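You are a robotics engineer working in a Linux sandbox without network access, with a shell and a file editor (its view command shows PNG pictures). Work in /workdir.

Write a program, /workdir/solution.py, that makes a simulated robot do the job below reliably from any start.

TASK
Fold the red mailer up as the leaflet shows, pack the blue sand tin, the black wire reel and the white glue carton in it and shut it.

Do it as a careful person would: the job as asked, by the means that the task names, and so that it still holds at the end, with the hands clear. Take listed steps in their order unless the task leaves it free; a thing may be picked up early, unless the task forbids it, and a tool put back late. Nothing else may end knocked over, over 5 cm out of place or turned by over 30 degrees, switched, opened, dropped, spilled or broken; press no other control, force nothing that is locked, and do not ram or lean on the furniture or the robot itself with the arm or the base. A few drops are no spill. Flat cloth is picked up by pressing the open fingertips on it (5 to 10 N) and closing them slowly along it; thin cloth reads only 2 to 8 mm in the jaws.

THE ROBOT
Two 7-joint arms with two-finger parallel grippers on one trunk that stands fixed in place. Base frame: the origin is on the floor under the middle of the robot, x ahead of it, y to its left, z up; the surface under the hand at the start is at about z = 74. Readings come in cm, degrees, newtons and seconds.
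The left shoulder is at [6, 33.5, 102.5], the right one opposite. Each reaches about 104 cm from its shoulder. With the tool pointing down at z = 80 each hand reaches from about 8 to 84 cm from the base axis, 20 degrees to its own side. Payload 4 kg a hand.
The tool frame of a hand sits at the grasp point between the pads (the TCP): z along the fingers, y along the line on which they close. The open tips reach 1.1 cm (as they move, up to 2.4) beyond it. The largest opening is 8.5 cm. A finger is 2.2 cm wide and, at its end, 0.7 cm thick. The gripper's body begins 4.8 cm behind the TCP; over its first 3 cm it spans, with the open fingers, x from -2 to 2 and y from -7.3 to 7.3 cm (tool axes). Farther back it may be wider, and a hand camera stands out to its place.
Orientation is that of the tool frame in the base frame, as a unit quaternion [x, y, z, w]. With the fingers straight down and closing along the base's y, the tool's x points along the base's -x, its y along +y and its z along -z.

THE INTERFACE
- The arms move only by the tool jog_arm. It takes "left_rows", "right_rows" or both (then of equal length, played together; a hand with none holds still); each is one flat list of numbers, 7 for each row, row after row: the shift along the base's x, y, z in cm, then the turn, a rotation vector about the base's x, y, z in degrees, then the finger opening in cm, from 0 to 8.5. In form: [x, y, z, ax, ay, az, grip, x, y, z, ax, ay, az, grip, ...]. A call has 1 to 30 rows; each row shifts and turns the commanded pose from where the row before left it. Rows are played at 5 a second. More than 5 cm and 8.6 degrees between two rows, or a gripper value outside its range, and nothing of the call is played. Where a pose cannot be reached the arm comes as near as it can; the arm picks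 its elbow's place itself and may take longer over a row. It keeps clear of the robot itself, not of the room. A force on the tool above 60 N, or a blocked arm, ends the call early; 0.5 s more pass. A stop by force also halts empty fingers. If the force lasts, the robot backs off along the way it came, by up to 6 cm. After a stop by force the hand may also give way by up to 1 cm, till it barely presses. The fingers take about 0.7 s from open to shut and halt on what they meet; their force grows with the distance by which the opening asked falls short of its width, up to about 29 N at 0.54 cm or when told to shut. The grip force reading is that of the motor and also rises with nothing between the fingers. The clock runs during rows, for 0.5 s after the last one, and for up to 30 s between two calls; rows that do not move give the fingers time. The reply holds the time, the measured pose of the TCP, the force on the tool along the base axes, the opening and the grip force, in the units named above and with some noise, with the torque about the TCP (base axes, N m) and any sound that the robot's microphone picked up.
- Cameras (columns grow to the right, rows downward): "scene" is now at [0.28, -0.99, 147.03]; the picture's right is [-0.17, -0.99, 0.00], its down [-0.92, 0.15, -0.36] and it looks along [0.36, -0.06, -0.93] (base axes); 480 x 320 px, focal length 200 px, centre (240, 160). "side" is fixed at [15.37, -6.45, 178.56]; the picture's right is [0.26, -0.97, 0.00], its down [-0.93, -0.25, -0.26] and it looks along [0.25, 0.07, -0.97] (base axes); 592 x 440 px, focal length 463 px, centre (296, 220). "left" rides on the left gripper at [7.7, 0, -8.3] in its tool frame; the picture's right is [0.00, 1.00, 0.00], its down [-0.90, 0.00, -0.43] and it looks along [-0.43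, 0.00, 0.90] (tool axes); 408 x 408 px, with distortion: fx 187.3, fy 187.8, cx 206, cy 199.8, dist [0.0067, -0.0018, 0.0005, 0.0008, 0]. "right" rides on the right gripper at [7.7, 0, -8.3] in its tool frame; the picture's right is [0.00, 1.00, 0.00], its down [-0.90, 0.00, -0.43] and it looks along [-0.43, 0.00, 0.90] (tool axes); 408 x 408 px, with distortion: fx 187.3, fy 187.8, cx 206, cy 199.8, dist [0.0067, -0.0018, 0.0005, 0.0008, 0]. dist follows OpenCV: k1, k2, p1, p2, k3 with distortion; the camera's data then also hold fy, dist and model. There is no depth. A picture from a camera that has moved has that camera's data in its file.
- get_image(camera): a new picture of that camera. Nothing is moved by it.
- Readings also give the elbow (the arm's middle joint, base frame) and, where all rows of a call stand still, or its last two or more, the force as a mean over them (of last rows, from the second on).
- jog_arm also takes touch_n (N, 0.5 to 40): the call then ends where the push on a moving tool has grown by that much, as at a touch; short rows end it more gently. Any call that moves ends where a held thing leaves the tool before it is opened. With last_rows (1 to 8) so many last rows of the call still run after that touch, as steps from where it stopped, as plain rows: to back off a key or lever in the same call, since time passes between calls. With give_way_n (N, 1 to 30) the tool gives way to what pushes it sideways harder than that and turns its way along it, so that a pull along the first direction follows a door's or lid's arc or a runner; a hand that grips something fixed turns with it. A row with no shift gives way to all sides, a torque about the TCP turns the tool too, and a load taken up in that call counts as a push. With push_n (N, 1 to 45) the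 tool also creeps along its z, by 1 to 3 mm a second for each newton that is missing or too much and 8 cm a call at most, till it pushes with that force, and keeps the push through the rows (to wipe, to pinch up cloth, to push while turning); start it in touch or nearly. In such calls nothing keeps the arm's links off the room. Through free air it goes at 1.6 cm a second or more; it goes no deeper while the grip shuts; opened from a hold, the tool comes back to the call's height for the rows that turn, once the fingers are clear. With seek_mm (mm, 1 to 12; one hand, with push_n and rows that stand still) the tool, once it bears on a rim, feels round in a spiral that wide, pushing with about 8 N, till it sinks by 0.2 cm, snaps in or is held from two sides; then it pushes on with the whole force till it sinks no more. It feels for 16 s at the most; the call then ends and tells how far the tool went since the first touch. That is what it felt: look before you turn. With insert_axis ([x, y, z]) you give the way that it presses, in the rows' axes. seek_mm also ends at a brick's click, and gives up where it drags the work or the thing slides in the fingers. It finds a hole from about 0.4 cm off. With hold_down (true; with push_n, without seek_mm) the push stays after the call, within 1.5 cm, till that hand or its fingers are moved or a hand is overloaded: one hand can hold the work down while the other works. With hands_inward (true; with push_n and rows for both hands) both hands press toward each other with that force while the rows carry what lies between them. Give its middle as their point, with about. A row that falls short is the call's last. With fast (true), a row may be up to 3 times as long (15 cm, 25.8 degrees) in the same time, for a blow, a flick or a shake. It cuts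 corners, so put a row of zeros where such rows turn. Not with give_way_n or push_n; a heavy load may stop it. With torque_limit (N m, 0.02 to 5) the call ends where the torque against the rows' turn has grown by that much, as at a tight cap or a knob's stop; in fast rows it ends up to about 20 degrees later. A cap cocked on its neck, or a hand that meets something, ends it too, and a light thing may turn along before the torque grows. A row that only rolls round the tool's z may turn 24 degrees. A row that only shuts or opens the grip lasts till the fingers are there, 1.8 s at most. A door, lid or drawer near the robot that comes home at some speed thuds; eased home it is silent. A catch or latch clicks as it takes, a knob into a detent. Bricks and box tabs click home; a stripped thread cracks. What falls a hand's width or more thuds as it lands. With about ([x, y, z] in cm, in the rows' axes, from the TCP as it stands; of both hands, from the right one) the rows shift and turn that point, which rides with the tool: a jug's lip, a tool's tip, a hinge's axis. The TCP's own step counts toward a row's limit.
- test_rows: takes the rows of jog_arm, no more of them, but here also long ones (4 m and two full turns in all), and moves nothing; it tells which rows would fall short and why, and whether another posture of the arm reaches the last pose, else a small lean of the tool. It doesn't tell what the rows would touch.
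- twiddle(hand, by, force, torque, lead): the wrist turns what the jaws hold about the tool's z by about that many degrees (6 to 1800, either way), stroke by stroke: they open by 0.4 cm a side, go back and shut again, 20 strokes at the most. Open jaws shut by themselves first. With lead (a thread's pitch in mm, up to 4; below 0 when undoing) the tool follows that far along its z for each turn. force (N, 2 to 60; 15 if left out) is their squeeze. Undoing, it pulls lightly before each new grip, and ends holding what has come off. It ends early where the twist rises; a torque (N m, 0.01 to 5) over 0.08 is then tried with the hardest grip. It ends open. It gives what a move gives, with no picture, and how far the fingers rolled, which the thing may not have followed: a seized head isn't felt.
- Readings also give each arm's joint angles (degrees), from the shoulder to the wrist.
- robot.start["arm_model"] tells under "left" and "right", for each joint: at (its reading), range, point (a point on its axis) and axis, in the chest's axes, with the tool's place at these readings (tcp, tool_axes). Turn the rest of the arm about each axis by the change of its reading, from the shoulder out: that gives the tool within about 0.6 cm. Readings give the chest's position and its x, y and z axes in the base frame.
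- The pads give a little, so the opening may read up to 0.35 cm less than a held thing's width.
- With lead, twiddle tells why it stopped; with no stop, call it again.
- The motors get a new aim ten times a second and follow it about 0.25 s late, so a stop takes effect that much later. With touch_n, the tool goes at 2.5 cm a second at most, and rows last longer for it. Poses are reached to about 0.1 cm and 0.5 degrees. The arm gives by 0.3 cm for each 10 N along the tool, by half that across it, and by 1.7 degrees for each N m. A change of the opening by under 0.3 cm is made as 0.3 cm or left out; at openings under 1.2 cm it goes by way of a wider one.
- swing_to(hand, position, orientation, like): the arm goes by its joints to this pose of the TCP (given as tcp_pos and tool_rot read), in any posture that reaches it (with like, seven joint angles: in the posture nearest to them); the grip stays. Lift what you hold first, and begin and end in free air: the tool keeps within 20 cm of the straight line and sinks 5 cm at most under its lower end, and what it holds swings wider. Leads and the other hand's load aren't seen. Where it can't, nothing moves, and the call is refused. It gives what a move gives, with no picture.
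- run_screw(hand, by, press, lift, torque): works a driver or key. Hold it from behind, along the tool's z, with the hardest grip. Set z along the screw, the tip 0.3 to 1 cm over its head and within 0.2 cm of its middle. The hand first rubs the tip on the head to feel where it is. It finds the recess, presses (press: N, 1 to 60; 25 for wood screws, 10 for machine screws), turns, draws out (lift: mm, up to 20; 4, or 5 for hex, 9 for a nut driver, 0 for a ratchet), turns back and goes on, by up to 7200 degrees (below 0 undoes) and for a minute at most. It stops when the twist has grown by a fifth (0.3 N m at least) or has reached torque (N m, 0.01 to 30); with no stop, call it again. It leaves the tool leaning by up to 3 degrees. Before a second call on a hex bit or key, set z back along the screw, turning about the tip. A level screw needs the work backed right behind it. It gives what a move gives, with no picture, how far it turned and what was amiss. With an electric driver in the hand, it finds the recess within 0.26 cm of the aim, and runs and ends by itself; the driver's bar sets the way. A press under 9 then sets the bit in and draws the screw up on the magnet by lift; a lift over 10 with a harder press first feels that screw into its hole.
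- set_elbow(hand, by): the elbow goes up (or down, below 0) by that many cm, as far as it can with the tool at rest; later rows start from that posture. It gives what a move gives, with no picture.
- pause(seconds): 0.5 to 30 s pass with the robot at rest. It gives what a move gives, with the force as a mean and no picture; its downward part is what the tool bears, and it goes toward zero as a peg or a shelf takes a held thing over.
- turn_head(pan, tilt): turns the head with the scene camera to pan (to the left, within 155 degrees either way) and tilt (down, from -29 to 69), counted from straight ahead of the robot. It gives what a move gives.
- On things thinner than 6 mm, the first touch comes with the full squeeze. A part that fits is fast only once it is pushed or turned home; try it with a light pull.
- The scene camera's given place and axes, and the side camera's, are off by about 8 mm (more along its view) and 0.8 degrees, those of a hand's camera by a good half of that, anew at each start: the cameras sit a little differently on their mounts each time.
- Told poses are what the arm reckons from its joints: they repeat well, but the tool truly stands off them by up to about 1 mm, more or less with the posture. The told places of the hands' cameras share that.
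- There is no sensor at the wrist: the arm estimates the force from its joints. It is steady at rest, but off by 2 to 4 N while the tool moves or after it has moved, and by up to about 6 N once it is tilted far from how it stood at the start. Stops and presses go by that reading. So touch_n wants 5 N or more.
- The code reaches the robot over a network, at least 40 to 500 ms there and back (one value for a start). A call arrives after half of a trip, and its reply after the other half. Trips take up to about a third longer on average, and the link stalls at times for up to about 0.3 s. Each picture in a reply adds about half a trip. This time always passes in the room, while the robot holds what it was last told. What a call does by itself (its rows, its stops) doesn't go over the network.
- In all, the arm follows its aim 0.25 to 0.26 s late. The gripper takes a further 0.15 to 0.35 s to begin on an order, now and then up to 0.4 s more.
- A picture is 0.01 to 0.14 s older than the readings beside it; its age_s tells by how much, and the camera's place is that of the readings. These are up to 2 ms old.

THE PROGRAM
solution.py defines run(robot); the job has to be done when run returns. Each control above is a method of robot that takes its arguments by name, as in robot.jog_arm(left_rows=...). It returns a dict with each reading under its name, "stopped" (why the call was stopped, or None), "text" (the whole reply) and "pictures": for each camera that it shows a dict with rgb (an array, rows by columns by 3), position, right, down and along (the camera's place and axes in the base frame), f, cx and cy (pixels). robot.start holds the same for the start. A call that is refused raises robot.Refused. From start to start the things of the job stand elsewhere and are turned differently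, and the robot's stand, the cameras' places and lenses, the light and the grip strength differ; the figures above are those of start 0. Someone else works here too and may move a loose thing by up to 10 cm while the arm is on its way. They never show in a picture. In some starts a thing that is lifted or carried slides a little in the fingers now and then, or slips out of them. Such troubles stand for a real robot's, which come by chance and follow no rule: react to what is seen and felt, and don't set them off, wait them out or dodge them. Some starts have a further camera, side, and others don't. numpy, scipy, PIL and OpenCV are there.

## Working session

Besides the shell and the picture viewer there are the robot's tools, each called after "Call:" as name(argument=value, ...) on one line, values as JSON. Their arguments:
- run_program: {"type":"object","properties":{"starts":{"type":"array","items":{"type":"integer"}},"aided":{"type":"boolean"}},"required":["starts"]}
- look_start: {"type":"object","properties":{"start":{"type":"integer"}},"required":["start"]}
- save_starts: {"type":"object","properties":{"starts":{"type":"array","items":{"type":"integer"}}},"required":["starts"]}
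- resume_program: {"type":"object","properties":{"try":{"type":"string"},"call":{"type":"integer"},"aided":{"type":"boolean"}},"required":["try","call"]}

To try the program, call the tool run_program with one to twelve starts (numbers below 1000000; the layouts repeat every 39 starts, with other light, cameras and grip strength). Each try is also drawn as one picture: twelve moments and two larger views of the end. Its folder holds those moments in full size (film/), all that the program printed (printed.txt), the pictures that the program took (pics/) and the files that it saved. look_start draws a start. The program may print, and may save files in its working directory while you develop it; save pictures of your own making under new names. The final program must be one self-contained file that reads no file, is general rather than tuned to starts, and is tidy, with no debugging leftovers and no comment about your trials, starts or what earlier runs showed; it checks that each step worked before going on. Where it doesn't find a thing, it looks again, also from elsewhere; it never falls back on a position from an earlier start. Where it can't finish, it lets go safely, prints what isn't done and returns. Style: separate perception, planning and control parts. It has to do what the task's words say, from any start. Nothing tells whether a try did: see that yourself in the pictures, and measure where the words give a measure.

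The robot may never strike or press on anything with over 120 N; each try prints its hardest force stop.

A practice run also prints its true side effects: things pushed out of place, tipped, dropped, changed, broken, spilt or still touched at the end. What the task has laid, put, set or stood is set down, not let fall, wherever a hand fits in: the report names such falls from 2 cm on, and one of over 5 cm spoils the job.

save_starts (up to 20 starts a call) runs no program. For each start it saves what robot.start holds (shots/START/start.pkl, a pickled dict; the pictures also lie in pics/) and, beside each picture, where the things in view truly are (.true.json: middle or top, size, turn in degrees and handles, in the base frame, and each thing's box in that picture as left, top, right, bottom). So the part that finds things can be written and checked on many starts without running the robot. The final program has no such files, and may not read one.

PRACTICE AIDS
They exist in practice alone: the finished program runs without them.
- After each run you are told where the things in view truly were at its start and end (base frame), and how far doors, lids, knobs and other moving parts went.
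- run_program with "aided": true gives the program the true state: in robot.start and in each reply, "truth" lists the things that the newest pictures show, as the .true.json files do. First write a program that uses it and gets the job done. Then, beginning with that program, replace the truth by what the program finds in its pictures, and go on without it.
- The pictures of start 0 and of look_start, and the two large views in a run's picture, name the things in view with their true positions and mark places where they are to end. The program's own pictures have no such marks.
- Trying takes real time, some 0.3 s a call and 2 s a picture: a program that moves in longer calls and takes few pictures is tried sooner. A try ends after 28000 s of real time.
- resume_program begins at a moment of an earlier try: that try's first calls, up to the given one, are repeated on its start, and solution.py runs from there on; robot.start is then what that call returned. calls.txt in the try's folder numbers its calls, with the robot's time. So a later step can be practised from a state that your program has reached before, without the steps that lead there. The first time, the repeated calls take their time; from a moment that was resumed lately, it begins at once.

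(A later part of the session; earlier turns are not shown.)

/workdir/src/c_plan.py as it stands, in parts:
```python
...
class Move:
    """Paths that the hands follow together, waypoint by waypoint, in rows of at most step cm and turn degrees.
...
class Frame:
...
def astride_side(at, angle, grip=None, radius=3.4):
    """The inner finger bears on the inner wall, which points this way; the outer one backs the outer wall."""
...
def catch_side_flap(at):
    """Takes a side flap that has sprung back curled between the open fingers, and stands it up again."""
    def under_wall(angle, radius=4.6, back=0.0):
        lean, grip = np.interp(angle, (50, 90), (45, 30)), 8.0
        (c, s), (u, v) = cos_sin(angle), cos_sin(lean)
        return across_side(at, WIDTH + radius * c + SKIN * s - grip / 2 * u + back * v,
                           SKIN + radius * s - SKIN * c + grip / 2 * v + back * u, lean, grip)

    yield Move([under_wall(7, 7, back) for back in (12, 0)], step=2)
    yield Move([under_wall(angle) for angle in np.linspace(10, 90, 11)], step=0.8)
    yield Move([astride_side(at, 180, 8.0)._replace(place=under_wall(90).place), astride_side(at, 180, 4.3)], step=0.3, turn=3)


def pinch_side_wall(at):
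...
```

```bash
cd /workdir; cp /tmp/e_job_before.py src/e_job.py
python - <<'E'
p='/workdir/src/c_plan.py'; s=open(p).read()
s=s.replace("""    yield Move([astride_side(at, 180, 8.0)._replace(place=under_wall(90).place), astride_side(at, 180, 4.3)], step=0.3, turn=3)
""","""    yield Move([astride_side(at, 180, 8.0)._replace(place=under_wall(90).place), astride_side(at, 180, 4.3)],
               step=0.3, turn=3)
""")
open(p,'w').write(s)
E
./build.sh; python lint.py; awk 'length>120' solution.py; cat src/z_dev.py; ./build.sh dev
```

```text
unused def run

# ---------------- dev hooks (not part of the final program)
import time as _time, builtins as _b
_LOG=[None]
def print(*a,loud=False):
    if LOCAL[0]: return _b.print(*a)
    if _LOG[0] is None: _LOG[0]=open('log.txt','w')
    _b.print(*a,file=_LOG[0],flush=True)
    if loud or str(a[0]).startswith(('STOP','DONE','Back')): _b.print(*a)
TRUTH={}; SEEN=set(); LOCAL=[False]; T0=_time.time()
def _ab(n): return ''.join(w[0] for w in n.split()) if n!='lid' else n
def _note(reply):
    SEEN.clear()
    for t in reply.get('truth',[]): n=t['name'].replace('red mailer ',''); TRUTH[n]=t; SEEN.add(n)
def _true(m):
    t=TRUTH['red mailer']; return {**m,'x':t['centre'][0],'y':t['centre'][1],'heading':m['heading']+wrapped(t['yaw']+90-m['heading']),**{n:TRUTH[n]['now'] for n in FOLDS if n in TRUTH and 'now' in TRUTH[n]},**({'base':0} if LOCAL[0] else {})}
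_call=Arms.call
def call(self,control,**kw):
    r=_call(self,control,**kw); _note(r)
    ex=[l for l in r['text'].split('\n') if l.startswith(('heard','touch:','WARN'))]
    if control=='set_elbow': print(f"   elbow {kw['hand']} t={r['t']:.0f}",np.round(r[kw['hand']+'_elbow']).astype(int),np.round(r[kw['hand']+'_joint angles']).astype(int))
    if control=='jog_arm' and 'out of reach' in r['text']: ex+=[l[:260] for l in r['text'].split('\n') if 'out of reach' in l]
    if control=='swing_to': ex.append(f"swing {kw['hand']} {np.round(r[kw['hand']+'_joint angles']).astype(int)} off {np.abs(np.array(r[kw['hand']+'_joint angles'])-kw['like']).max():.0f}")
    if not LOCAL[0] and 'right_elbow' in r:
        if r['right_elbow'][1]<-39.5: ex.append(f"ELBOW {np.round(r['right_elbow'])}")
        for h in HANDS:
            if r[h+'_joint angles'][5]<15: ex.append(f"Q6 {h} {r[h+'_joint angles'][5]:.0f}")
    if r['stopped']: ex.append('STOP '+r['stopped'][:70])
    if ex: print(f"   t={r['t']:.0f}",*ex)
    return r
Arms.call=call
_track=track_mailer; _last={}
def track_mailer(views,mailer,worked):
    t0=_time.time()
    m,share=(_true(mailer),1.0) if LOCAL[0] else _track(views,mailer,worked)
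    out=f" see{len(views)} t={JOB[0].arms.readings['t']:.0f} ({m['x']:.1f},{m['y']:.1f},{m['heading']:.0f}) q={share:.2f}"
    if 'red mailer' in TRUTH:
        t=_true(m); out+='' if LOCAL[0] else f" err({m['x']-t['x']:.2f},{m['y']-t['y']:.2f},{m['heading']-t['heading']:.1f})"
        out+=' '+' '.join(f"{_ab(n)}={m[n]:.0f}"+('' if LOCAL[0] else f"/{t[n]:.0f}") for n in FOLDS if n in worked or abs(m[n]-_last.get(n,0))>4 or(n in SEEN and abs(m[n]-t[n])>6))
    else: out+=' '+' '.join(f"{_ab(n)}={m[n]:.0f}" for n in FOLDS if n in worked or abs(m[n]-_last.get(n,0))>4)
    _last.update(m)
    if len(views)>1 or not LOCAL[0]: print(out)
    if not LOCAL[0]: _dump('track',views,mailer,worked,m)
    return m,share
_N=[0]
def _dump(kind,views,*rest):
    import pickle
    _N[0]+=1; pickle.dump(([v.raw for v in views],rest,dict(TRUTH),set(SEEN)),open(f'{_N[0]:03d}_{kind}.pkl','wb'))
_vinit=View.__init__
def vinit(self,camera,picture): _vinit(self,camera,picture); self.raw=(camera,picture)
View.__init__=vinit
_find=match_item
def match_item(views,mounts,name,region,cell,level):
    t=TRUTH.get(name); xr,yr=region
    if LOCAL[0]:
        c=np.array(t['centre'])-GOODS[name].height/2*Z
        return Found(c,t['yaw'],float(xr[0]<c[0]<xr[1] and yr[0]<c[1]<yr[1]))
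    f=_find(views,mounts,name,region,cell,level); _dump('item',views,mounts,name,xr,yr,cell)
    e=f"err{np.round(f.place+GOODS[name].height/2*Z-t['centre'],2)}"+('' if GOODS[name].round else f" {wrapped(2*(f.heading-t['yaw']))/2:.0f}") if t and name in SEEN else ''
    if f.score>0.15 or cell<0.2: print(f"  {name.split()[-1]} c{cell} {np.round(f.place,1)} s={f.score:.2f} {e}")
    return f
_fi=find_item
def find_item(views,mounts,name,region,cell): return match_item(views,mounts,name,region,cell,0) if LOCAL[0] else _fi(views,mounts,name,region,cell)
_cal=calibrate
def calibrate(views,mailer):
    m,share=(_true(mailer),1.0) if LOCAL[0] else _cal(views,mailer)
    if not LOCAL[0]:
        _dump('cal',views,mailer)
        print(f" cal q={share:.2f}",*[np.round([m[k] for k in mount_keys(h)],2) for h in HANDS],*([np.round([m[k]-_true(m)[k] for k in PLACE],2)] if TRUTH else []))
    return m,share
_room=find_room
def find_room(views,mailer):
    r=_room(views[:3] if LOCAL[0] else views,JOB[1] if LOCAL[0] else mailer); print(' room',*np.round(r)); return r
_search=search_mailer
def search_mailer(views,mailer):
    if LOCAL[0] and views[0].camera!='scene': return mailer
    m=_search(views,mailer)
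    if LOCAL[0]: JOB.append(_cal(views,m)[0])
    return m
_view=Arms.view
def view(self,camera):
    if LOCAL[0]: v=View.__new__(View); v.camera='none'; return v
    return _view(self,camera)
Arms.view=view
JOB=[]; FIRST,LAST,RESUME=0,99,None
def run(robot):
    LOCAL[0]=type(robot).__name__=='Sim'; _note(robot.start); job=Job(robot); JOB.append(job)
    if RESUME: RESUME(job)
    for number,(what,step) in list(enumerate(job.steps()))[FIRST:LAST+1]:
        print(f"[{number}] {what} t={job.arms.readings['t']:.0f}")
        if not LOCAL[0]: __import__('pickle').dump((job.mailer,job.room and tuple(job.room)),open(f'state{number}.pkl','wb'))
        try: step()
        except Trouble as trouble:
            print('STOPPED',trouble)
            with suppress(Trouble): job.arms.back_off()
            return
    print('DONE',f"t={job.arms.readings['t']:.0f}")
VERBOSE=[0]; NOISE=[0.0]; _seen={}; _rng=np.random.default_rng(0)
def fm(v,n): return '('+','.join(f'{x+0.0:.{n}f}' for x in np.round(v,n)+0.0)+')'
_play=Arms.play; _make=Arms.make; _I=[0]
def play(self,moves): _I[0]=-1; _play(self,moves)
def make(self,mv):
        _I[0]+=1; i=_I[0]
        try: _make(self,mv)
        finally:
          if VERBOSE[0] or not LOCAL[0]:
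            m=JOB[0].mailer; F=turn_about(Z,m['heading']); o=np.array([m['x'],m['y'],TABLE]); out=f"    {i} t={self.readings['t']:.0f}"
            for p in mv.paths:
                h=p[0].hand; q=self.pose(h); w=self.opening(h); out+=f" {h[0].upper()}{fm((q.place+q.axes[:,2]*tip_reach(w)-o)@F,1)}F{fm(self.readings[h+'_contact_force']@F,0)}"+(f'g{w:.2f}' if abs(w-p[-1].grip)>0.12 else '')
            if 'red mailer' in TRUTH:
                t=_true(m); b=np.r_[((np.array([t['x'],t['y'],TABLE])-o)@F)[:2],t['heading']-m['heading']]
                if abs(b-_seen.get('b',0)).max()>0.15: out+=' box'+fm(b,1); _seen['b']=b
                for n in FOLDS:
                    if abs(t[n]-_seen.get(n,0))>2.5: out+=f' {_ab(n)}={t[n]:.0f}'; _seen[n]=t[n]
            print(out)
Arms.play=play; Arms.make=make
_tm=track_mailer
def track_mailer(views,mailer,worked):
    m,q=_tm(views,mailer,worked)
    if LOCAL[0] and NOISE[0]:
        m={**m,'x':m['x']+NOISE[0]*_rng.uniform(-1,1),'y':m['y']+NOISE[0]*_rng.uniform(-1,1),'heading':m['heading']+NOISE[0]*4*_rng.uniform(-1,1)}
    return m,q
```

Call:
run_program(starts=[156,164,165,166,168,169,174,175,177,182,184,192], aided=true)

```text
start 156: the program ran to its end; ended at 756 s after 321 calls; force stops 0; side effects: none; picture: runs/041_start156/film.png
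truly, at the start (base frame, cm): red mailer middle [34.1, 18.1, 74.1], turned -68.0 degrees; blue sand tin middle [34.9, -17.8, 76.5], turned 176.0 degrees; red mailer inside top [34.4, 18.2, 74.3], turned -68.0 degrees; black wire reel middle [34.3, -25.4, 76.3], turned 176.0 degrees; white glue carton middle [33.8, -32.4, 76.3], turned 176.0 degrees; red mailer lid middle [49.8, 24.3, 74.1], turned to -0.0 degrees (shut 90.0, open 0.0); red mailer right lid wing middle [53.7, 14.7, 74.1], turned to 0.0 degrees (shut 90.0, open 0.0); red mailer back wall middle [42.0, 21.2, 74.1], turned to -0.0 degrees (shut 90.0, open 0.0); red mailer tuck flap middle [57.3, 27.2, 74.1], turned to -0.0 degrees (shut 90.0, open 0.0); red mailer right back ear middle [46.1, 10.5, 74.1], turned to 0.0 degrees (shut 90.0, open 0.0); red mailer left lid wing middle [46.1, 33.9, 74.1], turned to 0.0 degrees (shut 90.0, open 0.0); red mailer left back ear middle [37.7, 31.8, 74.1], turned to 0.0 degrees (shut 90.0, open 0.0); mailer leaflet middle [75.7, 19.8, 87.3], turned -92.0 degrees; red mailer right outer wall middle [38.5, 6.7, 74.1], turned to -0.0 degrees (shut 90.0, open 0.0); refill goods board middle [34.4, -25.0, 74.5], turned 176.0 degrees; red mailer right wall top middle [39.7, 3.6, 74.1], turned to 0.0 degrees (shut 90.0, open 0.0)
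truly, at the end (base frame, cm): red mailer middle [49.0, 12.0, 74.1], turned -180.0 degrees; blue sand tin middle [45.0, 9.5, 75.8], turned -123.0 degrees; red mailer inside top [49.0, 11.6, 74.3], turned -180.0 degrees; black wire reel middle [51.8, 9.5, 75.6], turned -134.0 degrees; white glue carton middle [49.0, 15.1, 75.6], turned -178.0 degrees; red mailer back wall middle [49.0, 6.4, 77.1], turned to 91.2 degrees (shut 90.0, open 0.0); red mailer front wall middle [48.9, 17.7, 77.0], turned to 89.2 degrees (shut 90.0, open 0.0); red mailer tuck flap middle [48.9, 17.4, 76.9], turned to 88.4 degrees (shut 90.0, open 0.0); red mailer lid middle [49.0, 12.0, 79.7], turned to 91.2 degrees (shut 90.0, open 0.0); red mailer left wall top middle [58.0, 12.0, 80.0], turned to 85.2 degrees (shut 90.0, open 0.0); red mailer right wall top middle [39.9, 12.0, 80.0], turned to 90.3 degrees (shut 90.0, open 0.0); red mailer right back ear middle [40.0, 8.9, 76.9], turned to 89.5 degrees (shut 90.0, open 0.0); red mailer left back ear middle [58.0, 8.9, 76.9], turned to 89.5 degrees (shut 90.0, open 0.0); red mailer left front ear middle [58.0, 15.2, 77.0], turned to 89.5 degrees (shut 90.0, open 0.0); red mailer right front ear middle [39.9, 15.2, 77.0], turned to 89.5 degrees (shut 90.0, open 0.0); red mailer right lid wing middle [40.7, 11.9, 77.6], turned to 89.3 degrees (shut 90.0, open 0.0)
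truly, parts that move: red mailer lid turns from 90 (shut) to 0 (open) degrees: -0 at the start, -11.3 to 91.2 on the way, 91.2 at the end; red mailer right lid wing turns from 90 (shut) to 0 (open) degrees: 0 at the start, -4.6 to 155.2 on the way, 89.3 at the end; red mailer back wall turns from 90 (shut) to 0 (open) degrees: -0 at the start, -0.1 to 160.1 on the way, 91.2 at the end; red mailer tuck flap turns from 90 (shut) to 0 (open) degrees: -0 at the start, -0 to 111.3 on the way, 88.4 at the end; red mailer right back ear turns from 90 (shut) to 0 (open) degrees: 0 at the start, -71.3 to 152.2 on the way, 89.5 at the end; red mailer left lid wing turns from 90 (shut) to 0 (open) degrees: 0 at the start, 0 to 154.1 on the way, 89 at the end; red mailer left back ear turns from 90 (shut) to 0 (open) degrees: 0 at the start, -71.3 to 152.5 on the way, 89.5 at the end; red mailer right outer wall turns from 90 (shut) to 0 (open) degrees: -0 at the start, -0.2 to 90.5 on the way, 89.5 at the end
DONE t=755

start 164: the program ran to its end; ended at 825 s after 343 calls; force stops 0; side effects: none; picture: runs/041_start164/film.png
truly, at the start (base frame, cm): red mailer middle [30.5, 4.7, 74.1], turned -90.0 degrees; blue sand tin middle [37.7, -29.1, 76.5], turned -14.0 degrees; red mailer inside top [30.9, 4.7, 74.3], turned -90.0 degrees; black wire reel middle [39.5, -21.7, 76.3], turned -14.0 degrees; white glue carton middle [41.2, -14.8, 76.3], turned -14.0 degrees; red mailer left lid wing middle [47.6, 15.0, 74.1], turned to 0.0 degrees (shut 90.0, open 0.0); red mailer tuck flap middle [55.5, 4.7, 74.1], turned to -0.0 degrees (shut 90.0, open 0.0); red mailer lid middle [47.4, 4.7, 74.1], turned to -0.0 degrees (shut 90.0, open 0.0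); mailer leaflet middle [75.6, 11.3, 87.3], turned -90.0 degrees; red mailer left back ear middle [38.9, 16.2, 74.1], turned to 0.0 degrees (shut 90.0, open 0.0); red mailer back wall middle [39.1, 4.7, 74.1], turned to -0.0 degrees (shut 90.0, open 0.0); red mailer right lid wing middle [47.5, -5.6, 74.1], turned to 0.0 degrees (shut 90.0, open 0.0); red mailer right back ear middle [38.9, -6.8, 74.1], turned to 0.0 degrees (shut 90.0, open 0.0); red mailer left outer wall middle [30.5, 17.0, 74.1], turned to -0.0 degrees (shut 90.0, open 0.0); refill goods board middle [39.4, -22.1, 74.5], turned -14.0 degrees; red mailer left wall top middle [30.5, 20.2, 74.1], turned to 0.0 degrees (shut 90.0, open 0.0)
truly, at the end (base frame, cm): red mailer middle [49.2, 14.0, 74.1], turned -180.0 degrees; blue sand tin middle [45.1, 11.6, 75.8], turned 46.0 degrees; red mailer inside top [49.2, 13.6, 74.3], turned -180.0 degrees; black wire reel middle [51.8, 11.5, 75.6], turned 47.0 degrees; white glue carton middle [49.1, 16.7, 75.6], turned 1.0 degrees; red mailer front wall middle [49.2, 19.7, 77.0], turned to 89.3 degrees (shut 90.0, open 0.0); red mailer back wall middle [49.2, 8.5, 77.1], turned to 91.1 degrees (shut 90.0, open 0.0); red mailer tuck flap middle [49.2, 19.4, 76.9], turned to 88.3 degrees (shut 90.0, open 0.0); red mailer lid middle [49.2, 14.0, 79.7], turned to 91.3 degrees (shut 90.0, open 0.0); red mailer left wall top middle [58.2, 14.1, 80.0], turned to 86.5 degrees (shut 90.0, open 0.0); red mailer right wall top middle [40.2, 14.0, 80.0], turned to 89.8 degrees (shut 90.0, open 0.0); red mailer left front ear middle [58.2, 17.3, 76.9], turned to 89.5 degrees (shut 90.0, open 0.0); red mailer right front ear middle [40.1, 17.2, 76.9], turned to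 89.5 degrees (shut 90.0, open 0.0); red mailer right back ear middle [40.2, 10.9, 76.9], turned to 89.5 degrees (shut 90.0, open 0.0); red mailer left back ear middle [58.2, 11.0, 76.9], turned to 89.5 degrees (shut 90.0, open 0.0); red mailer left lid wing middle [57.4, 14.0, 77.6], turned to 90.6 degrees (shut 90.0, open 0.0)
truly, parts that move: red mailer left lid wing turns from 90 (shut) to 0 (open) degrees: 0 at the start, 0 to 155.5 on the way, 90.6 at the end; red mailer tuck flap turns from 90 (shut) to 0 (open) degrees: -0 at the start, -0.7 to 113.8 on the way, 88.3 at the end; red mailer lid turns from 90 (shut) to 0 (open) degrees: -0 at the start, -11.3 to 91.3 on the way, 91.3 at the end; red mailer left back ear turns from 90 (shut) to 0 (open) degrees: 0 at the start, -71.3 to 150.8 on the way, 89.5 at the end; red mailer back wall turns from 90 (shut) to 0 (open) degrees: -0 at the start, -0.1 to 160.1 on the way, 91.1 at the end; red mailer right lid wing turns from 90 (shut) to 0 (open) degrees: 0 at the start, -5.5 to 154.9 on the way, 90 at the end; red mailer right back ear turns from 90 (shut) to 0 (open) degrees: 0 at the start, -71.3 to 151.1 on the way, 89.5 at the end; red mailer left outer wall turns from 90 (shut) to 0 (open) degrees: -0 at the start, -0 to 90.5 on the way, 89.5 at the end
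DONE t=824

start 165: the program ran to its end; ended at 757 s after 337 calls; force stops 0; side effects: none; picture: runs/041_start165/film.png
truly, at the start (base frame, cm): red mailer middle [35.8, 6.2, 74.1], turned -101.0 degrees; blue sand tin middle [44.9, -22.1, 76.5], turned 95.0 degrees; red mailer inside top [36.2, 6.1, 74.3], turned -101.0 degrees; black wire reel middle [37.4, -22.7, 76.3], turned 95.0 degrees; white glue carton middle [30.3, -23.4, 76.3], turned 95.0 degrees; red mailer left lid wing middle [54.5, 13.0, 74.1], turned to 0.0 degrees (shut 90.0, open 0.0); red mailer left back ear middle [46.3, 15.8, 74.1], turned to 0.0 degrees (shut 90.0, open 0.0); red mailer lid middle [52.4, 2.9, 74.1], turned to -0.0 degrees (shut 90.0, open 0.0); red mailer back wall middle [44.2, 4.6, 74.1], turned to -0.0 degrees (shut 90.0, open 0.0); red mailer tuck flap middle [60.3, 1.4, 74.1], turned to -0.0 degrees (shut 90.0, open 0.0); red mailer left outer wall middle [38.2, 18.2, 74.1], turned to -0.0 degrees (shut 90.0, open 0.0); red mailer left wall top middle [38.8, 21.4, 74.1], turned to 0.0 degrees (shut 90.0, open 0.0); refill goods board middle [37.8, -22.7, 74.5], turned 95.0 degrees; red mailer left inner wall middle [39.4, 24.5, 74.1], turned to 0.0 degrees (shut 90.0, open 0.0); red mailer right lid wing middle [50.5, -7.2, 74.1], turned to 0.0 degrees (shut 90.0, open 0.0); mailer leaflet middle [80.7, 7.9, 87.3], turned -89.0 degrees
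truly, at the end (base frame, cm): red mailer middle [48.9, 11.9, 74.1], turned 180.0 degrees; blue sand tin middle [44.8, 9.5, 75.8], turned 165.0 degrees; red mailer inside top [48.9, 11.5, 74.3], turned 180.0 degrees; black wire reel middle [51.4, 9.4, 75.6], turned 165.0 degrees; white glue carton middle [48.8, 14.6, 75.6], turned -179.0 degrees; red mailer front wall middle [49.0, 17.6, 77.0], turned to 89.3 degrees (shut 90.0, open 0.0); red mailer back wall middle [48.9, 6.4, 77.1], turned to 91.1 degrees (shut 90.0, open 0.0); red mailer tuck flap middle [49.0, 17.3, 76.9], turned to 88.3 degrees (shut 90.0, open 0.0); red mailer lid middle [48.9, 11.9, 79.7], turned to 91.3 degrees (shut 90.0, open 0.0); red mailer left wall top middle [58.0, 11.9, 80.0], turned to 89.2 degrees (shut 90.0, open 0.0); red mailer right wall top middle [39.9, 12.0, 79.9], turned to 92.2 degrees (shut 90.0, open 0.0); red mailer right front ear middle [39.9, 15.2, 76.9], turned to 89.5 degrees (shut 90.0, open 0.0); red mailer left front ear middle [58.0, 15.1, 76.9], turned to 89.5 degrees (shut 90.0, open 0.0); red mailer left back ear middle [57.9, 8.8, 76.9], turned to 89.5 degrees (shut 90.0, open 0.0); red mailer right back ear middle [39.9, 8.9, 76.9], turned to 89.5 degrees (shut 90.0, open 0.0); red mailer left lid wing middle [57.1, 11.9, 77.6], turned to 90.8 degrees (shut 90.0, open 0.0)
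truly, parts that move: red mailer left lid wing turns from 90 (shut) to 0 (open) degrees: 0 at the start, 0 to 157.1 on the way, 90.8 at the end; red mailer left back ear turns from 90 (shut) to 0 (open) degrees: 0 at the start, -74.2 to 152.5 on the way, 89.5 at the end; red mailer lid turns from 90 (shut) to 0 (open) degrees: -0 at the start, -12.9 to 91.3 on the way, 91.3 at the end; red mailer back wall turns from 90 (shut) to 0 (open) degrees: -0 at the start, -0.1 to 161 on the way, 91.1 at the end; red mailer tuck flap turns from 90 (shut) to 0 (open) degrees: -0 at the start, -0 to 113.3 on the way, 88.3 at the end; red mailer left outer wall turns from 90 (shut) to 0 (open) degrees: -0 at the start, -0.5 to 90.5 on the way, 89.5 at the end; red mailer left wall top turns from 90 (shut) to 0 (open) degrees: 0 at the start, 0 to 98.9 on the way, 89.2 at the end; red mailer left inner wall turns from 90 (shut) to 0 (open) degrees: 0 at the start, 0 to 107.7 on the way, 90.1 at the end
DONE t=756

start 166: the program ran to its end; ended at 779 s after 364 calls; force stops 1, the hardest at 60 N; side effects: none; picture: runs/041_start166/film.png
truly, at the start (base frame, cm): red mailer middle [39.2, 12.2, 74.1], turned -70.0 degrees; blue sand tin middle [44.9, -20.6, 76.5], turned 64.0 degrees; red mailer inside top [39.6, 12.3, 74.3], turned -70.0 degrees; black wire reel middle [38.1, -17.3, 76.3], turned 64.0 degrees; white glue carton middle [31.7, -14.1, 76.3], turned 64.0 degrees; refill goods board middle [38.4, -17.4, 74.5], turned 64.0 degrees; red mailer right inner wall middle [45.7, -5.3, 74.1], turned to 0.0 degrees (shut 90.0, open 0.0); red mailer back wall middle [47.3, 15.1, 74.1], turned to -0.0 degrees (shut 90.0, open 0.0);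 red mailer left back ear middle [43.2, 25.9, 74.1], turned to 0.0 degrees (shut 90.0, open 0.0); red mailer left outer wall middle [35.0, 23.7, 74.1], turned to -0.0 degrees (shut 90.0, open 0.0); red mailer right wall top middle [44.6, -2.4, 74.1], turned to 0.0 degrees (shut 90.0, open 0.0); red mailer left wall top middle [33.9, 26.7, 74.1], turned to 0.0 degrees (shut 90.0, open 0.0); red mailer lid middle [55.1, 18.0, 74.1], turned to -0.0 degrees (shut 90.0, open 0.0); red mailer left lid wing middle [51.7, 27.8, 74.1], turned to 0.0 degrees (shut 90.0, open 0.0); red mailer front wall middle [31.3, 9.2, 74.1], turned to 0.0 degrees (shut 90.0, open 0.0); red mailer left inner wall middle [32.8, 29.7, 74.1], turned to 0.0 degrees (shut 90.0, open 0.0)
truly, at the end (base frame, cm): red mailer middle [49.0, 15.3, 74.1], turned -180.0 degrees; blue sand tin middle [44.8, 12.8, 75.8], turned 137.0 degrees; red mailer inside top [49.0, 14.9, 74.3], turned -180.0 degrees; black wire reel middle [51.6, 12.9, 75.6], turned 136.0 degrees; white glue carton middle [48.9, 18.0, 75.6], turned 180.0 degrees; red mailer front wall middle [48.9, 21.0, 77.0], turned to 89.1 degrees (shut 90.0, open 0.0); red mailer back wall middle [49.0, 9.8, 77.1], turned to 91.3 degrees (shut 90.0, open 0.0); red mailer tuck flap middle [48.9, 20.7, 76.9], turned to 88.4 degrees (shut 90.0, open 0.0); red mailer lid middle [49.0, 15.3, 79.7], turned to 91.1 degrees (shut 90.0, open 0.0); red mailer left wall top middle [58.0, 15.4, 80.0], turned to 88.7 degrees (shut 90.0, open 0.0); red mailer right wall top middle [40.0, 15.3, 79.9], turned to 93.0 degrees (shut 90.0, open 0.0); red mailer left front ear middle [58.0, 18.6, 77.0], turned to 89.5 degrees (shut 90.0, open 0.0); red mailer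 left back ear middle [58.0, 12.3, 76.9], turned to 89.5 degrees (shut 90.0, open 0.0); red mailer right front ear middle [39.9, 18.5, 77.0], turned to 89.5 degrees (shut 90.0, open 0.0); red mailer right back ear middle [40.0, 12.2, 76.9], turned to 89.5 degrees (shut 90.0, open 0.0); red mailer left lid wing middle [57.2, 15.4, 77.6], turned to 89.0 degrees (shut 90.0, open 0.0)
truly, parts that move: red mailer right inner wall turns from 90 (shut) to 0 (open) degrees: 0 at the start, -0.2 to 108.7 on the way, 86.2 at the end; red mailer back wall turns from 90 (shut) to 0 (open) degrees: -0 at the start, -0.3 to 159.5 on the way, 91.3 at the end; red mailer left back ear turns from 90 (shut) to 0 (open) degrees: 0 at the start, -69.3 to 151.5 on the way, 89.5 at the end; red mailer left outer wall turns from 90 (shut) to 0 (open) degrees: -0 at the start, -0 to 90.5 on the way, 89.5 at the end; red mailer right wall top turns from 90 (shut) to 0 (open) degrees: 0 at the start, -0.2 to 99.4 on the way, 93 at the end; red mailer left wall top turns from 90 (shut) to 0 (open) degrees: 0 at the start, 0 to 99.1 on the way, 88.7 at the end; red mailer lid turns from 90 (shut) to 0 (open) degrees: -0 at the start, -10.2 to 91.1 on the way, 91.1 at the end; red mailer left lid wing turns from 90 (shut) to 0 (open) degrees: 0 at the start, 0 to 153.7 on the way, 89 at the end
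Backing off: stopped in row 9 (left hand): the force on the tool passed its limit at 60 N (the readings are from after the stop); the commanded pose is now the measured one
Backing off: the fingers lost their hold
DONE t=779

start 168: the program ran to its end; ended at 804 s after 337 calls; force stops 0; side effects: none; picture: runs/041_start168/film.png
truly, at the start (base frame, cm): red mailer middle [45.3, 14.0, 74.1], turned -73.0 degrees; blue sand tin middle [44.6, -16.1, 76.5], turned 152.0 degrees; red mailer inside top [45.7, 14.1, 74.3], turned -73.0 degrees; black wire reel middle [41.0, -22.8, 76.3], turned 152.0 degrees; white glue carton middle [37.6, -29.1, 76.3], turned 152.0 degrees; refill goods board middle [41.2, -22.5, 74.5], turned 152.0 degrees; red mailer back wall middle [53.5, 16.4, 74.1], turned to -0.0 degrees (shut 90.0, open 0.0); red mailer right back ear middle [56.7, 5.4, 74.1], turned to 0.0 degrees (shut 90.0, open 0.0); red mailer lid middle [61.5, 18.9, 74.1], turned to -0.0 degrees (shut 90.0, open 0.0); red mailer right outer wall middle [48.9, 2.2, 74.1], turned to -0.0 degrees (shut 90.0, open 0.0); red mailer right lid wing middle [64.6, 9.0, 74.1], turned to 0.0 degrees (shut 90.0, open 0.0); red mailer left back ear middle [50.1, 27.4, 74.1], turned to 0.0 degrees (shut 90.0, open 0.0); red mailer right wall top middle [49.8, -0.9, 74.1], turned to 0.0 degrees (shut 90.0, open 0.0); red mailer front wall middle [37.2, 11.5, 74.1], turned to 0.0 degrees (shut 90.0, open 0.0); red mailer left outer wall middle [41.8, 25.7, 74.1], turned to -0.0 degrees (shut 90.0, open 0.0); red mailer left lid wing middle [58.7, 28.8, 74.1], turned to 0.0 degrees (shut 90.0, open 0.0)
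truly, at the end (base frame, cm): red mailer middle [49.1, 13.4, 74.1], turned 180.0 degrees; blue sand tin middle [44.9, 11.0, 75.8], turned -137.0 degrees; red mailer inside top [49.1, 13.0, 74.3], turned 180.0 degrees; black wire reel middle [51.7, 10.9, 75.6], turned -137.0 degrees; white glue carton middle [49.1, 15.9, 75.6], turned -180.0 degrees; red mailer front wall middle [49.2, 19.1, 77.0], turned to 89.2 degrees (shut 90.0, open 0.0); red mailer back wall middle [49.1, 7.8, 77.1], turned to 91.2 degrees (shut 90.0, open 0.0); red mailer tuck flap middle [49.2, 18.8, 76.9], turned to 88.3 degrees (shut 90.0, open 0.0); red mailer lid middle [49.1, 13.4, 79.7], turned to 91.2 degrees (shut 90.0, open 0.0); red mailer left wall top middle [58.2, 13.4, 80.0], turned to 88.6 degrees (shut 90.0, open 0.0); red mailer right wall top middle [40.1, 13.5, 79.9], turned to 91.5 degrees (shut 90.0, open 0.0); red mailer right front ear middle [40.1, 16.7, 77.0], turned to 89.5 degrees (shut 90.0, open 0.0); red mailer left front ear middle [58.2, 16.6, 77.0], turned to 89.5 degrees (shut 90.0, open 0.0); red mailer left back ear middle [58.1, 10.3, 76.9], turned to 89.5 degrees (shut 90.0, open 0.0); red mailer right back ear middle [40.1, 10.4, 76.9], turned to 89.5 degrees (shut 90.0, open 0.0); red mailer left lid wing middle [57.3, 13.3, 77.6], turned to 90.7 degrees (shut 90.0, open 0.0)
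truly, parts that move: red mailer back wall turns from 90 (shut) to 0 (open) degrees: -0 at the start, -0 to 160.8 on the way, 91.2 at the end; red mailer right back ear turns from 90 (shut) to 0 (open) degrees: 0 at the start, -73.4 to 149.5 on the way, 89.5 at the end; red mailer lid turns from 90 (shut) to 0 (open) degrees: -0 at the start, -12.5 to 91.2 on the way, 91.2 at the end; red mailer right outer wall turns from 90 (shut) to 0 (open) degrees: -0 at the start, -0.2 to 90.5 on the way, 89.5 at the end; red mailer right lid wing turns from 90 (shut) to 0 (open) degrees: 0 at the start, -3.5 to 154.5 on the way, 89.8 at the end; red mailer left back ear turns from 90 (shut) to 0 (open) degrees: 0 at the start, -73.4 to 154 on the way, 89.5 at the end; red mailer right wall top turns from 90 (shut) to 0 (open) degrees: 0 at the start, -0.1 to 98.8 on the way, 91.5 at the end; red mailer front wall turns from 90 (shut) to 0 (open) degrees: 0 at the start, 0 to 161.8 on the way, 89.2 at the end
DONE t=803

start 169: the program ran to its end; ended at 781 s after 337 calls; force stops 0; side effects: none; picture: runs/041_start169/film.png
truly, at the start (base frame, cm): red mailer middle [31.9, 16.1, 74.1], turned -92.0 degrees; blue sand tin middle [33.5, -12.9, 76.5], turned 178.0 degrees; red mailer inside top [32.3, 16.1, 74.3], turned -92.0 degrees; black wire reel middle [33.3, -20.5, 76.3], turned 178.0 degrees; white glue carton middle [33.1, -27.6, 76.3], turned 178.0 degrees; red mailer lid middle [48.8, 15.5, 74.1], turned to -0.0 degrees (shut 90.0, open 0.0); red mailer tuck flap middle [56.8, 15.3, 74.1], turned to -0.0 degrees (shut 90.0, open 0.0); red mailer right lid wing middle [48.6, 5.2, 74.1], turned to 0.0 degrees (shut 90.0, open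 0.0); red mailer left lid wing middle [49.2, 25.9, 74.1], turned to 0.0 degrees (shut 90.0, open 0.0); red mailer back wall middle [40.4, 15.8, 74.1], turned to -0.0 degrees (shut 90.0, open 0.0); mailer leaflet middle [75.6, 12.6, 87.3], turned -91.0 degrees; red mailer right back ear middle [39.9, 4.3, 74.1], turned to 0.0 degrees (shut 90.0, open 0.0); red mailer left back ear middle [40.6, 27.3, 74.1], turned to 0.0 degrees (shut 90.0, open 0.0); refill goods board middle [33.3, -20.1, 74.5], turned 178.0 degrees; red mailer right outer wall middle [31.5, 3.8, 74.1], turned to -0.0 degrees (shut 90.0, open 0.0); red mailer left outer wall middle [32.3, 28.3, 74.1], turned to -0.0 degrees (shut 90.0, open 0.0)
truly, at the end (base frame, cm): red mailer middle [48.8, 15.2, 74.1], turned 180.0 degrees; blue sand tin middle [44.9, 12.7, 75.8], turned -134.0 degrees; red mailer inside top [48.8, 14.8, 74.3], turned 180.0 degrees; black wire reel middle [51.7, 12.6, 75.6], turned -132.0 degrees; white glue carton middle [49.0, 18.3, 75.6], turned 0.0 degrees; red mailer back wall middle [48.8, 9.6, 77.1], turned to 91.2 degrees (shut 90.0, open 0.0); red mailer front wall middle [48.8, 20.8, 77.0], turned to 89.2 degrees (shut 90.0, open 0.0); red mailer tuck flap middle [48.8, 20.5, 76.9], turned to 88.4 degrees (shut 90.0, open 0.0); red mailer lid middle [48.8, 15.1, 79.7], turned to 91.2 degrees (shut 90.0, open 0.0); red mailer left wall top middle [57.8, 15.1, 80.0], turned to 88.9 degrees (shut 90.0, open 0.0); red mailer right wall top middle [39.8, 15.2, 80.0], turned to 81.9 degrees (shut 90.0, open 0.0); red mailer left back ear middle [57.8, 12.0, 76.9], turned to 89.5 degrees (shut 90.0, open 0.0); red mailer left front ear middle [57.8, 18.3, 77.0], turned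 to 89.5 degrees (shut 90.0, open 0.0); red mailer right front ear middle [39.8, 18.4, 77.0], turned to 89.5 degrees (shut 90.0, open 0.0); red mailer right back ear middle [39.8, 12.1, 76.9], turned to 89.5 degrees (shut 90.0, open 0.0); red mailer left lid wing middle [57.0, 15.1, 77.6], turned to 88.9 degrees (shut 90.0, open 0.0)
truly, parts that move: red mailer lid turns from 90 (shut) to 0 (open) degrees: -0 at the start, -13.4 to 91.2 on the way, 91.2 at the end; red mailer tuck flap turns from 90 (shut) to 0 (open) degrees: -0 at the start, -0 to 114 on the way, 88.4 at the end; red mailer right lid wing turns from 90 (shut) to 0 (open) degrees: 0 at the start, -3.8 to 158.3 on the way, 91.9 at the end; red mailer left lid wing turns from 90 (shut) to 0 (open) degrees: 0 at the start, 0 to 153.3 on the way, 88.9 at the end; red mailer back wall turns from 90 (shut) to 0 (open) degrees: -0 at the start, -0.1 to 161.3 on the way, 91.2 at the end; red mailer right back ear turns from 90 (shut) to 0 (open) degrees: 0 at the start, -75.1 to 151.6 on the way, 89.5 at the end; red mailer left back ear turns from 90 (shut) to 0 (open) degrees: 0 at the start, -75.1 to 150.5 on the way, 89.5 at the end; red mailer right outer wall turns from 90 (shut) to 0 (open) degrees: -0 at the start, -0.2 to 90.4 on the way, 89.6 at the end
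DONE t=780

start 174: the program ran to its end; ended at 769 s after 340 calls; force stops 0; side effects: none; picture: runs/041_start174/film.png
truly, at the start (base frame, cm): red mailer middle [43.0, 19.0, 74.1], turned -95.0 degrees; blue sand tin middle [52.2, -24.9, 76.5], turned 100.0 degrees; red mailer inside top [43.4, 19.0, 74.3], turned -95.0 degrees; black wire reel middle [44.7, -26.3, 76.3], turned 100.0 degrees; white glue carton middle [37.8, -27.5, 76.3], turned 100.0 degrees; red mailer back wall middle [51.6, 18.3, 74.1], turned to -0.0 degrees (shut 90.0, open 0.0); red mailer lid middle [59.9, 17.7, 74.1], turned to -0.0 degrees (shut 90.0, open 0.0); red mailer right back ear middle [50.5, 6.9, 74.1], turned to 0.0 degrees (shut 90.0, open 0.0); red mailer right lid wing middle [59.2, 7.4, 74.1], turned to 0.0 degrees (shut 90.0, open 0.0); red mailer left back ear middle [52.3, 29.8, 74.1], turned to 0.0 degrees (shut 90.0, open 0.0); refill goods board middle [45.1, -26.2, 74.5], turned 100.0 degrees; red mailer right outer wall middle [42.0, 6.8, 74.1], turned to -0.0 degrees (shut 90.0, open 0.0); red mailer left lid wing middle [60.8, 28.0, 74.1], turned to 0.0 degrees (shut 90.0, open 0.0); red mailer tuck flap middle [67.9, 17.0, 74.1], turned to -0.0 degrees (shut 90.0, open 0.0); red mailer right wall top middle [41.8, 3.6, 74.1], turned to 0.0 degrees (shut 90.0, open 0.0); red mailer left outer wall middle [44.0, 31.2, 74.1], turned to -0.0 degrees (shut 90.0, open 0.0)
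truly, at the end (base frame, cm): red mailer middle [49.0, 12.2, 74.1], turned -179.0 degrees; blue sand tin middle [44.9, 9.6, 75.8], turned 173.0 degrees; red mailer inside top [49.0, 11.8, 74.3], turned -179.0 degrees; black wire reel middle [51.6, 9.6, 75.6], turned 171.0 degrees; white glue carton middle [48.9, 14.7, 75.6], turned -180.0 degrees; red mailer back wall middle [49.1, 6.6, 77.1], turned to 91.2 degrees (shut 90.0, open 0.0); red mailer front wall middle [49.0, 17.9, 77.0], turned to 89.2 degrees (shut 90.0, open 0.0); red mailer tuck flap middle [49.0, 17.6, 76.9], turned to 88.3 degrees (shut 90.0, open 0.0); red mailer lid middle [49.0, 12.1, 79.7], turned to 91.3 degrees (shut 90.0, open 0.0); red mailer left wall top middle [58.1, 12.2, 80.0], turned to 89.2 degrees (shut 90.0, open 0.0); red mailer right wall top middle [40.0, 12.1, 79.9], turned to 92.3 degrees (shut 90.0, open 0.0); red mailer left front ear middle [58.0, 15.4, 76.9], turned to 89.5 degrees (shut 90.0, open 0.0); red mailer right back ear middle [40.1, 9.0, 76.9], turned to 89.5 degrees (shut 90.0, open 0.0); red mailer left back ear middle [58.1, 9.1, 76.9], turned to 89.5 degrees (shut 90.0, open 0.0); red mailer right front ear middle [40.0, 15.3, 76.9], turned to 89.5 degrees (shut 90.0, open 0.0); red mailer left lid wing middle [57.3, 12.2, 77.6], turned to 88.9 degrees (shut 90.0, open 0.0)
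truly, parts that move: red mailer back wall turns from 90 (shut) to 0 (open) degrees: -0 at the start, -0.1 to 161.4 on the way, 91.2 at the end; red mailer lid turns from 90 (shut) to 0 (open) degrees: -0 at the start, -13.6 to 91.3 on the way, 91.3 at the end; red mailer right back ear turns from 90 (shut) to 0 (open) degrees: 0 at the start, -75.4 to 151.9 on the way, 89.5 at the end; red mailer right lid wing turns from 90 (shut) to 0 (open) degrees: 0 at the start, -5.3 to 153.6 on the way, 88.9 at the end; red mailer left back ear turns from 90 (shut) to 0 (open) degrees: 0 at the start, -75.4 to 153 on the way, 89.5 at the end; red mailer right outer wall turns from 90 (shut) to 0 (open) degrees: -0 at the start, -0.2 to 90.5 on the way, 89.5 at the end; red mailer left lid wing turns from 90 (shut) to 0 (open) degrees: 0 at the start, 0 to 155 on the way, 88.9 at the end; red mailer tuck flap turns from 90 (shut) to 0 (open) degrees: -0 at the start, -0.9 to 114 on the way, 88.3 at the end
DONE t=769

start 175: the program ran to its end; ended at 810 s after 353 calls; force stops 0; side effects: none; picture: runs/041_start175/film.png
truly, at the start (base frame, cm): red mailer middle [39.0, 12.7, 74.1], turned -125.0 degrees; blue sand tin middle [47.4, -20.8, 76.5], turned 140.0 degrees; red mailer inside top [39.4, 12.5, 74.3], turned -125.0 degrees; black wire reel middle [42.5, -26.6, 76.3], turned 140.0 degrees; white glue carton middle [38.0, -32.0, 76.3], turned 140.0 degrees; refill goods board middle [42.8, -26.3, 74.5], turned 140.0 degrees; red mailer back wall middle [46.1, 7.8, 74.1], turned to -0.0 degrees (shut 90.0, open 0.0); red mailer lid middle [53.0, 3.0, 74.1], turned to -0.0 degrees (shut 90.0, open 0.0); red mailer left back ear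 middle [52.5, 17.3, 74.1], turned to 0.0 degrees (shut 90.0, open 0.0); red mailer right back ear middle [39.4, -1.5, 74.1], turned to 0.0 degrees (shut 90.0, open 0.0); red mailer left outer wall middle [46.0, 22.8, 74.1], turned to -0.0 degrees (shut 90.0, open 0.0); red mailer left lid wing middle [58.9, 11.4, 74.1], turned to 0.0 degrees (shut 90.0, open 0.0); red mailer right outer wall middle [32.1, 2.6, 74.1], turned to -0.0 degrees (shut 90.0, open 0.0); red mailer front wall middle [32.0, 17.6, 74.1], turned to 0.0 degrees (shut 90.0, open 0.0); red mailer right lid wing middle [47.1, -5.5, 74.1], turned to 0.0 degrees (shut 90.0, open 0.0); red mailer left wall top middle [47.9, 25.4, 74.1], turned to 0.0 degrees (shut 90.0, open 0.0)
truly, at the end (base frame, cm): red mailer middle [49.2, 12.2, 74.1], turned 179.0 degrees; blue sand tin middle [45.2, 9.6, 75.8], turned -152.0 degrees; red mailer inside top [49.2, 11.8, 74.3], turned 179.0 degrees; black wire reel middle [52.0, 9.7, 75.6], turned -152.0 degrees; white glue carton middle [49.2, 14.6, 75.6], turned -179.0 degrees; red mailer back wall middle [49.2, 6.6, 77.1], turned to 91.3 degrees (shut 90.0, open 0.0); red mailer front wall middle [49.3, 17.9, 77.0], turned to 89.2 degrees (shut 90.0, open 0.0); red mailer tuck flap middle [49.3, 17.6, 76.9], turned to 88.4 degrees (shut 90.0, open 0.0); red mailer lid middle [49.2, 12.2, 79.7], turned to 91.2 degrees (shut 90.0, open 0.0); red mailer right wall top middle [40.2, 12.3, 80.0], turned to 89.5 degrees (shut 90.0, open 0.0); red mailer left wall top middle [58.3, 12.1, 80.0], turned to 86.0 degrees (shut 90.0, open 0.0); red mailer right back ear middle [40.2, 9.2, 76.9], turned to 89.5 degrees (shut 90.0, open 0.0); red mailer right front ear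 middle [40.3, 15.5, 77.0], turned to 89.5 degrees (shut 90.0, open 0.0); red mailer left back ear middle [58.2, 9.0, 76.9], turned to 89.5 degrees (shut 90.0, open 0.0); red mailer left front ear middle [58.3, 15.3, 77.0], turned to 89.5 degrees (shut 90.0, open 0.0); red mailer right lid wing middle [41.0, 12.2, 77.6], turned to 90.2 degrees (shut 90.0, open 0.0)
truly, parts that move: red mailer back wall turns from 90 (shut) to 0 (open) degrees: -0 at the start, -0.1 to 160.1 on the way, 91.3 at the end; red mailer lid turns from 90 (shut) to 0 (open) degrees: -0 at the start, -11.1 to 91.2 on the way, 91.2 at the end; red mailer left back ear turns from 90 (shut) to 0 (open) degrees: 0 at the start, -71.3 to 152.2 on the way, 89.5 at the end; red mailer right back ear turns from 90 (shut) to 0 (open) degrees: 0 at the start, -71.3 to 151.7 on the way, 89.5 at the end; red mailer left outer wall turns from 90 (shut) to 0 (open) degrees: -0 at the start, -0.1 to 90.5 on the way, 89.5 at the end; red mailer left lid wing turns from 90 (shut) to 0 (open) degrees: 0 at the start, 0 to 153.3 on the way, 89 at the end; red mailer right outer wall turns from 90 (shut) to 0 (open) degrees: -0 at the start, -0.2 to 90.5 on the way, 89.5 at the end; red mailer front wall turns from 90 (shut) to 0 (open) degrees: 0 at the start, 0 to 161.6 on the way, 89.2 at the end
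DONE t=809

start 177: the program ran to its end; ended at 683 s after 337 calls; force stops 0; side effects: kit box left side is still touched; picture: runs/041_start177/film.png
truly, at the start (base frame, cm): red mailer middle [44.9, 11.8, 74.1], turned -71.0 degrees; blue sand tin middle [51.0, -18.8, 76.5], turned 98.0 degrees; red mailer inside top [45.3, 11.9, 74.3], turned -71.0 degrees; black wire reel middle [43.5, -19.9, 76.3], turned 98.0 degrees; white glue carton middle [36.5, -20.9, 76.3], turned 98.0 degrees; red mailer left back ear middle [49.1, 25.4, 74.1], turned to 0.0 degrees (shut 90.0, open 0.0); red mailer back wall middle [53.0, 14.6, 74.1], turned to -0.0 degrees (shut 90.0, open 0.0); red mailer left outer wall middle [40.9, 23.3, 74.1], turned to -0.0 degrees (shut 90.0, open 0.0); red mailer left lid wing middle [57.6, 27.1, 74.1], turned to 0.0 degrees (shut 90.0, open 0.0); red mailer lid middle [60.9, 17.3, 74.1], turned to -0.0 degrees (shut 90.0, open 0.0); red mailer left wall top middle [39.8, 26.4, 74.1], turned to 0.0 degrees (shut 90.0, open 0.0); red mailer left inner wall middle [38.8, 29.4, 74.1], turned to 0.0 degrees (shut 90.0, open 0.0); red mailer left front ear middle [33.2, 19.8, 74.1], turned to -0.0 degrees (shut 90.0, open 0.0); refill goods board middle [43.9, -19.8, 74.5], turned 98.0 degrees; red mailer front wall middle [36.9, 9.0, 74.1], turned to 0.0 degrees (shut 90.0, open 0.0); red mailer right back ear middle [56.6, 3.7, 74.1], turned to 0.0 degrees (shut 90.0, open 0.0)
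truly, at the end (base frame, cm): red mailer middle [21.2, 9.5, 4.8], turned 86.0 degrees; blue sand tin middle [19.3, 15.0, 6.4], turned 75.0 degrees; red mailer inside top [20.8, 9.5, 4.9], turned 86.0 degrees; black wire reel middle [22.5, 8.7, 6.2], turned 97.0 degrees; white glue carton middle [22.6, 2.4, 6.7], turned -5.0 degrees; refill goods board middle [43.9, -19.8, 74.5], turned 98.0 degrees; mailer leaflet middle [85.9, 2.3, 87.3], turned -88.0 degrees
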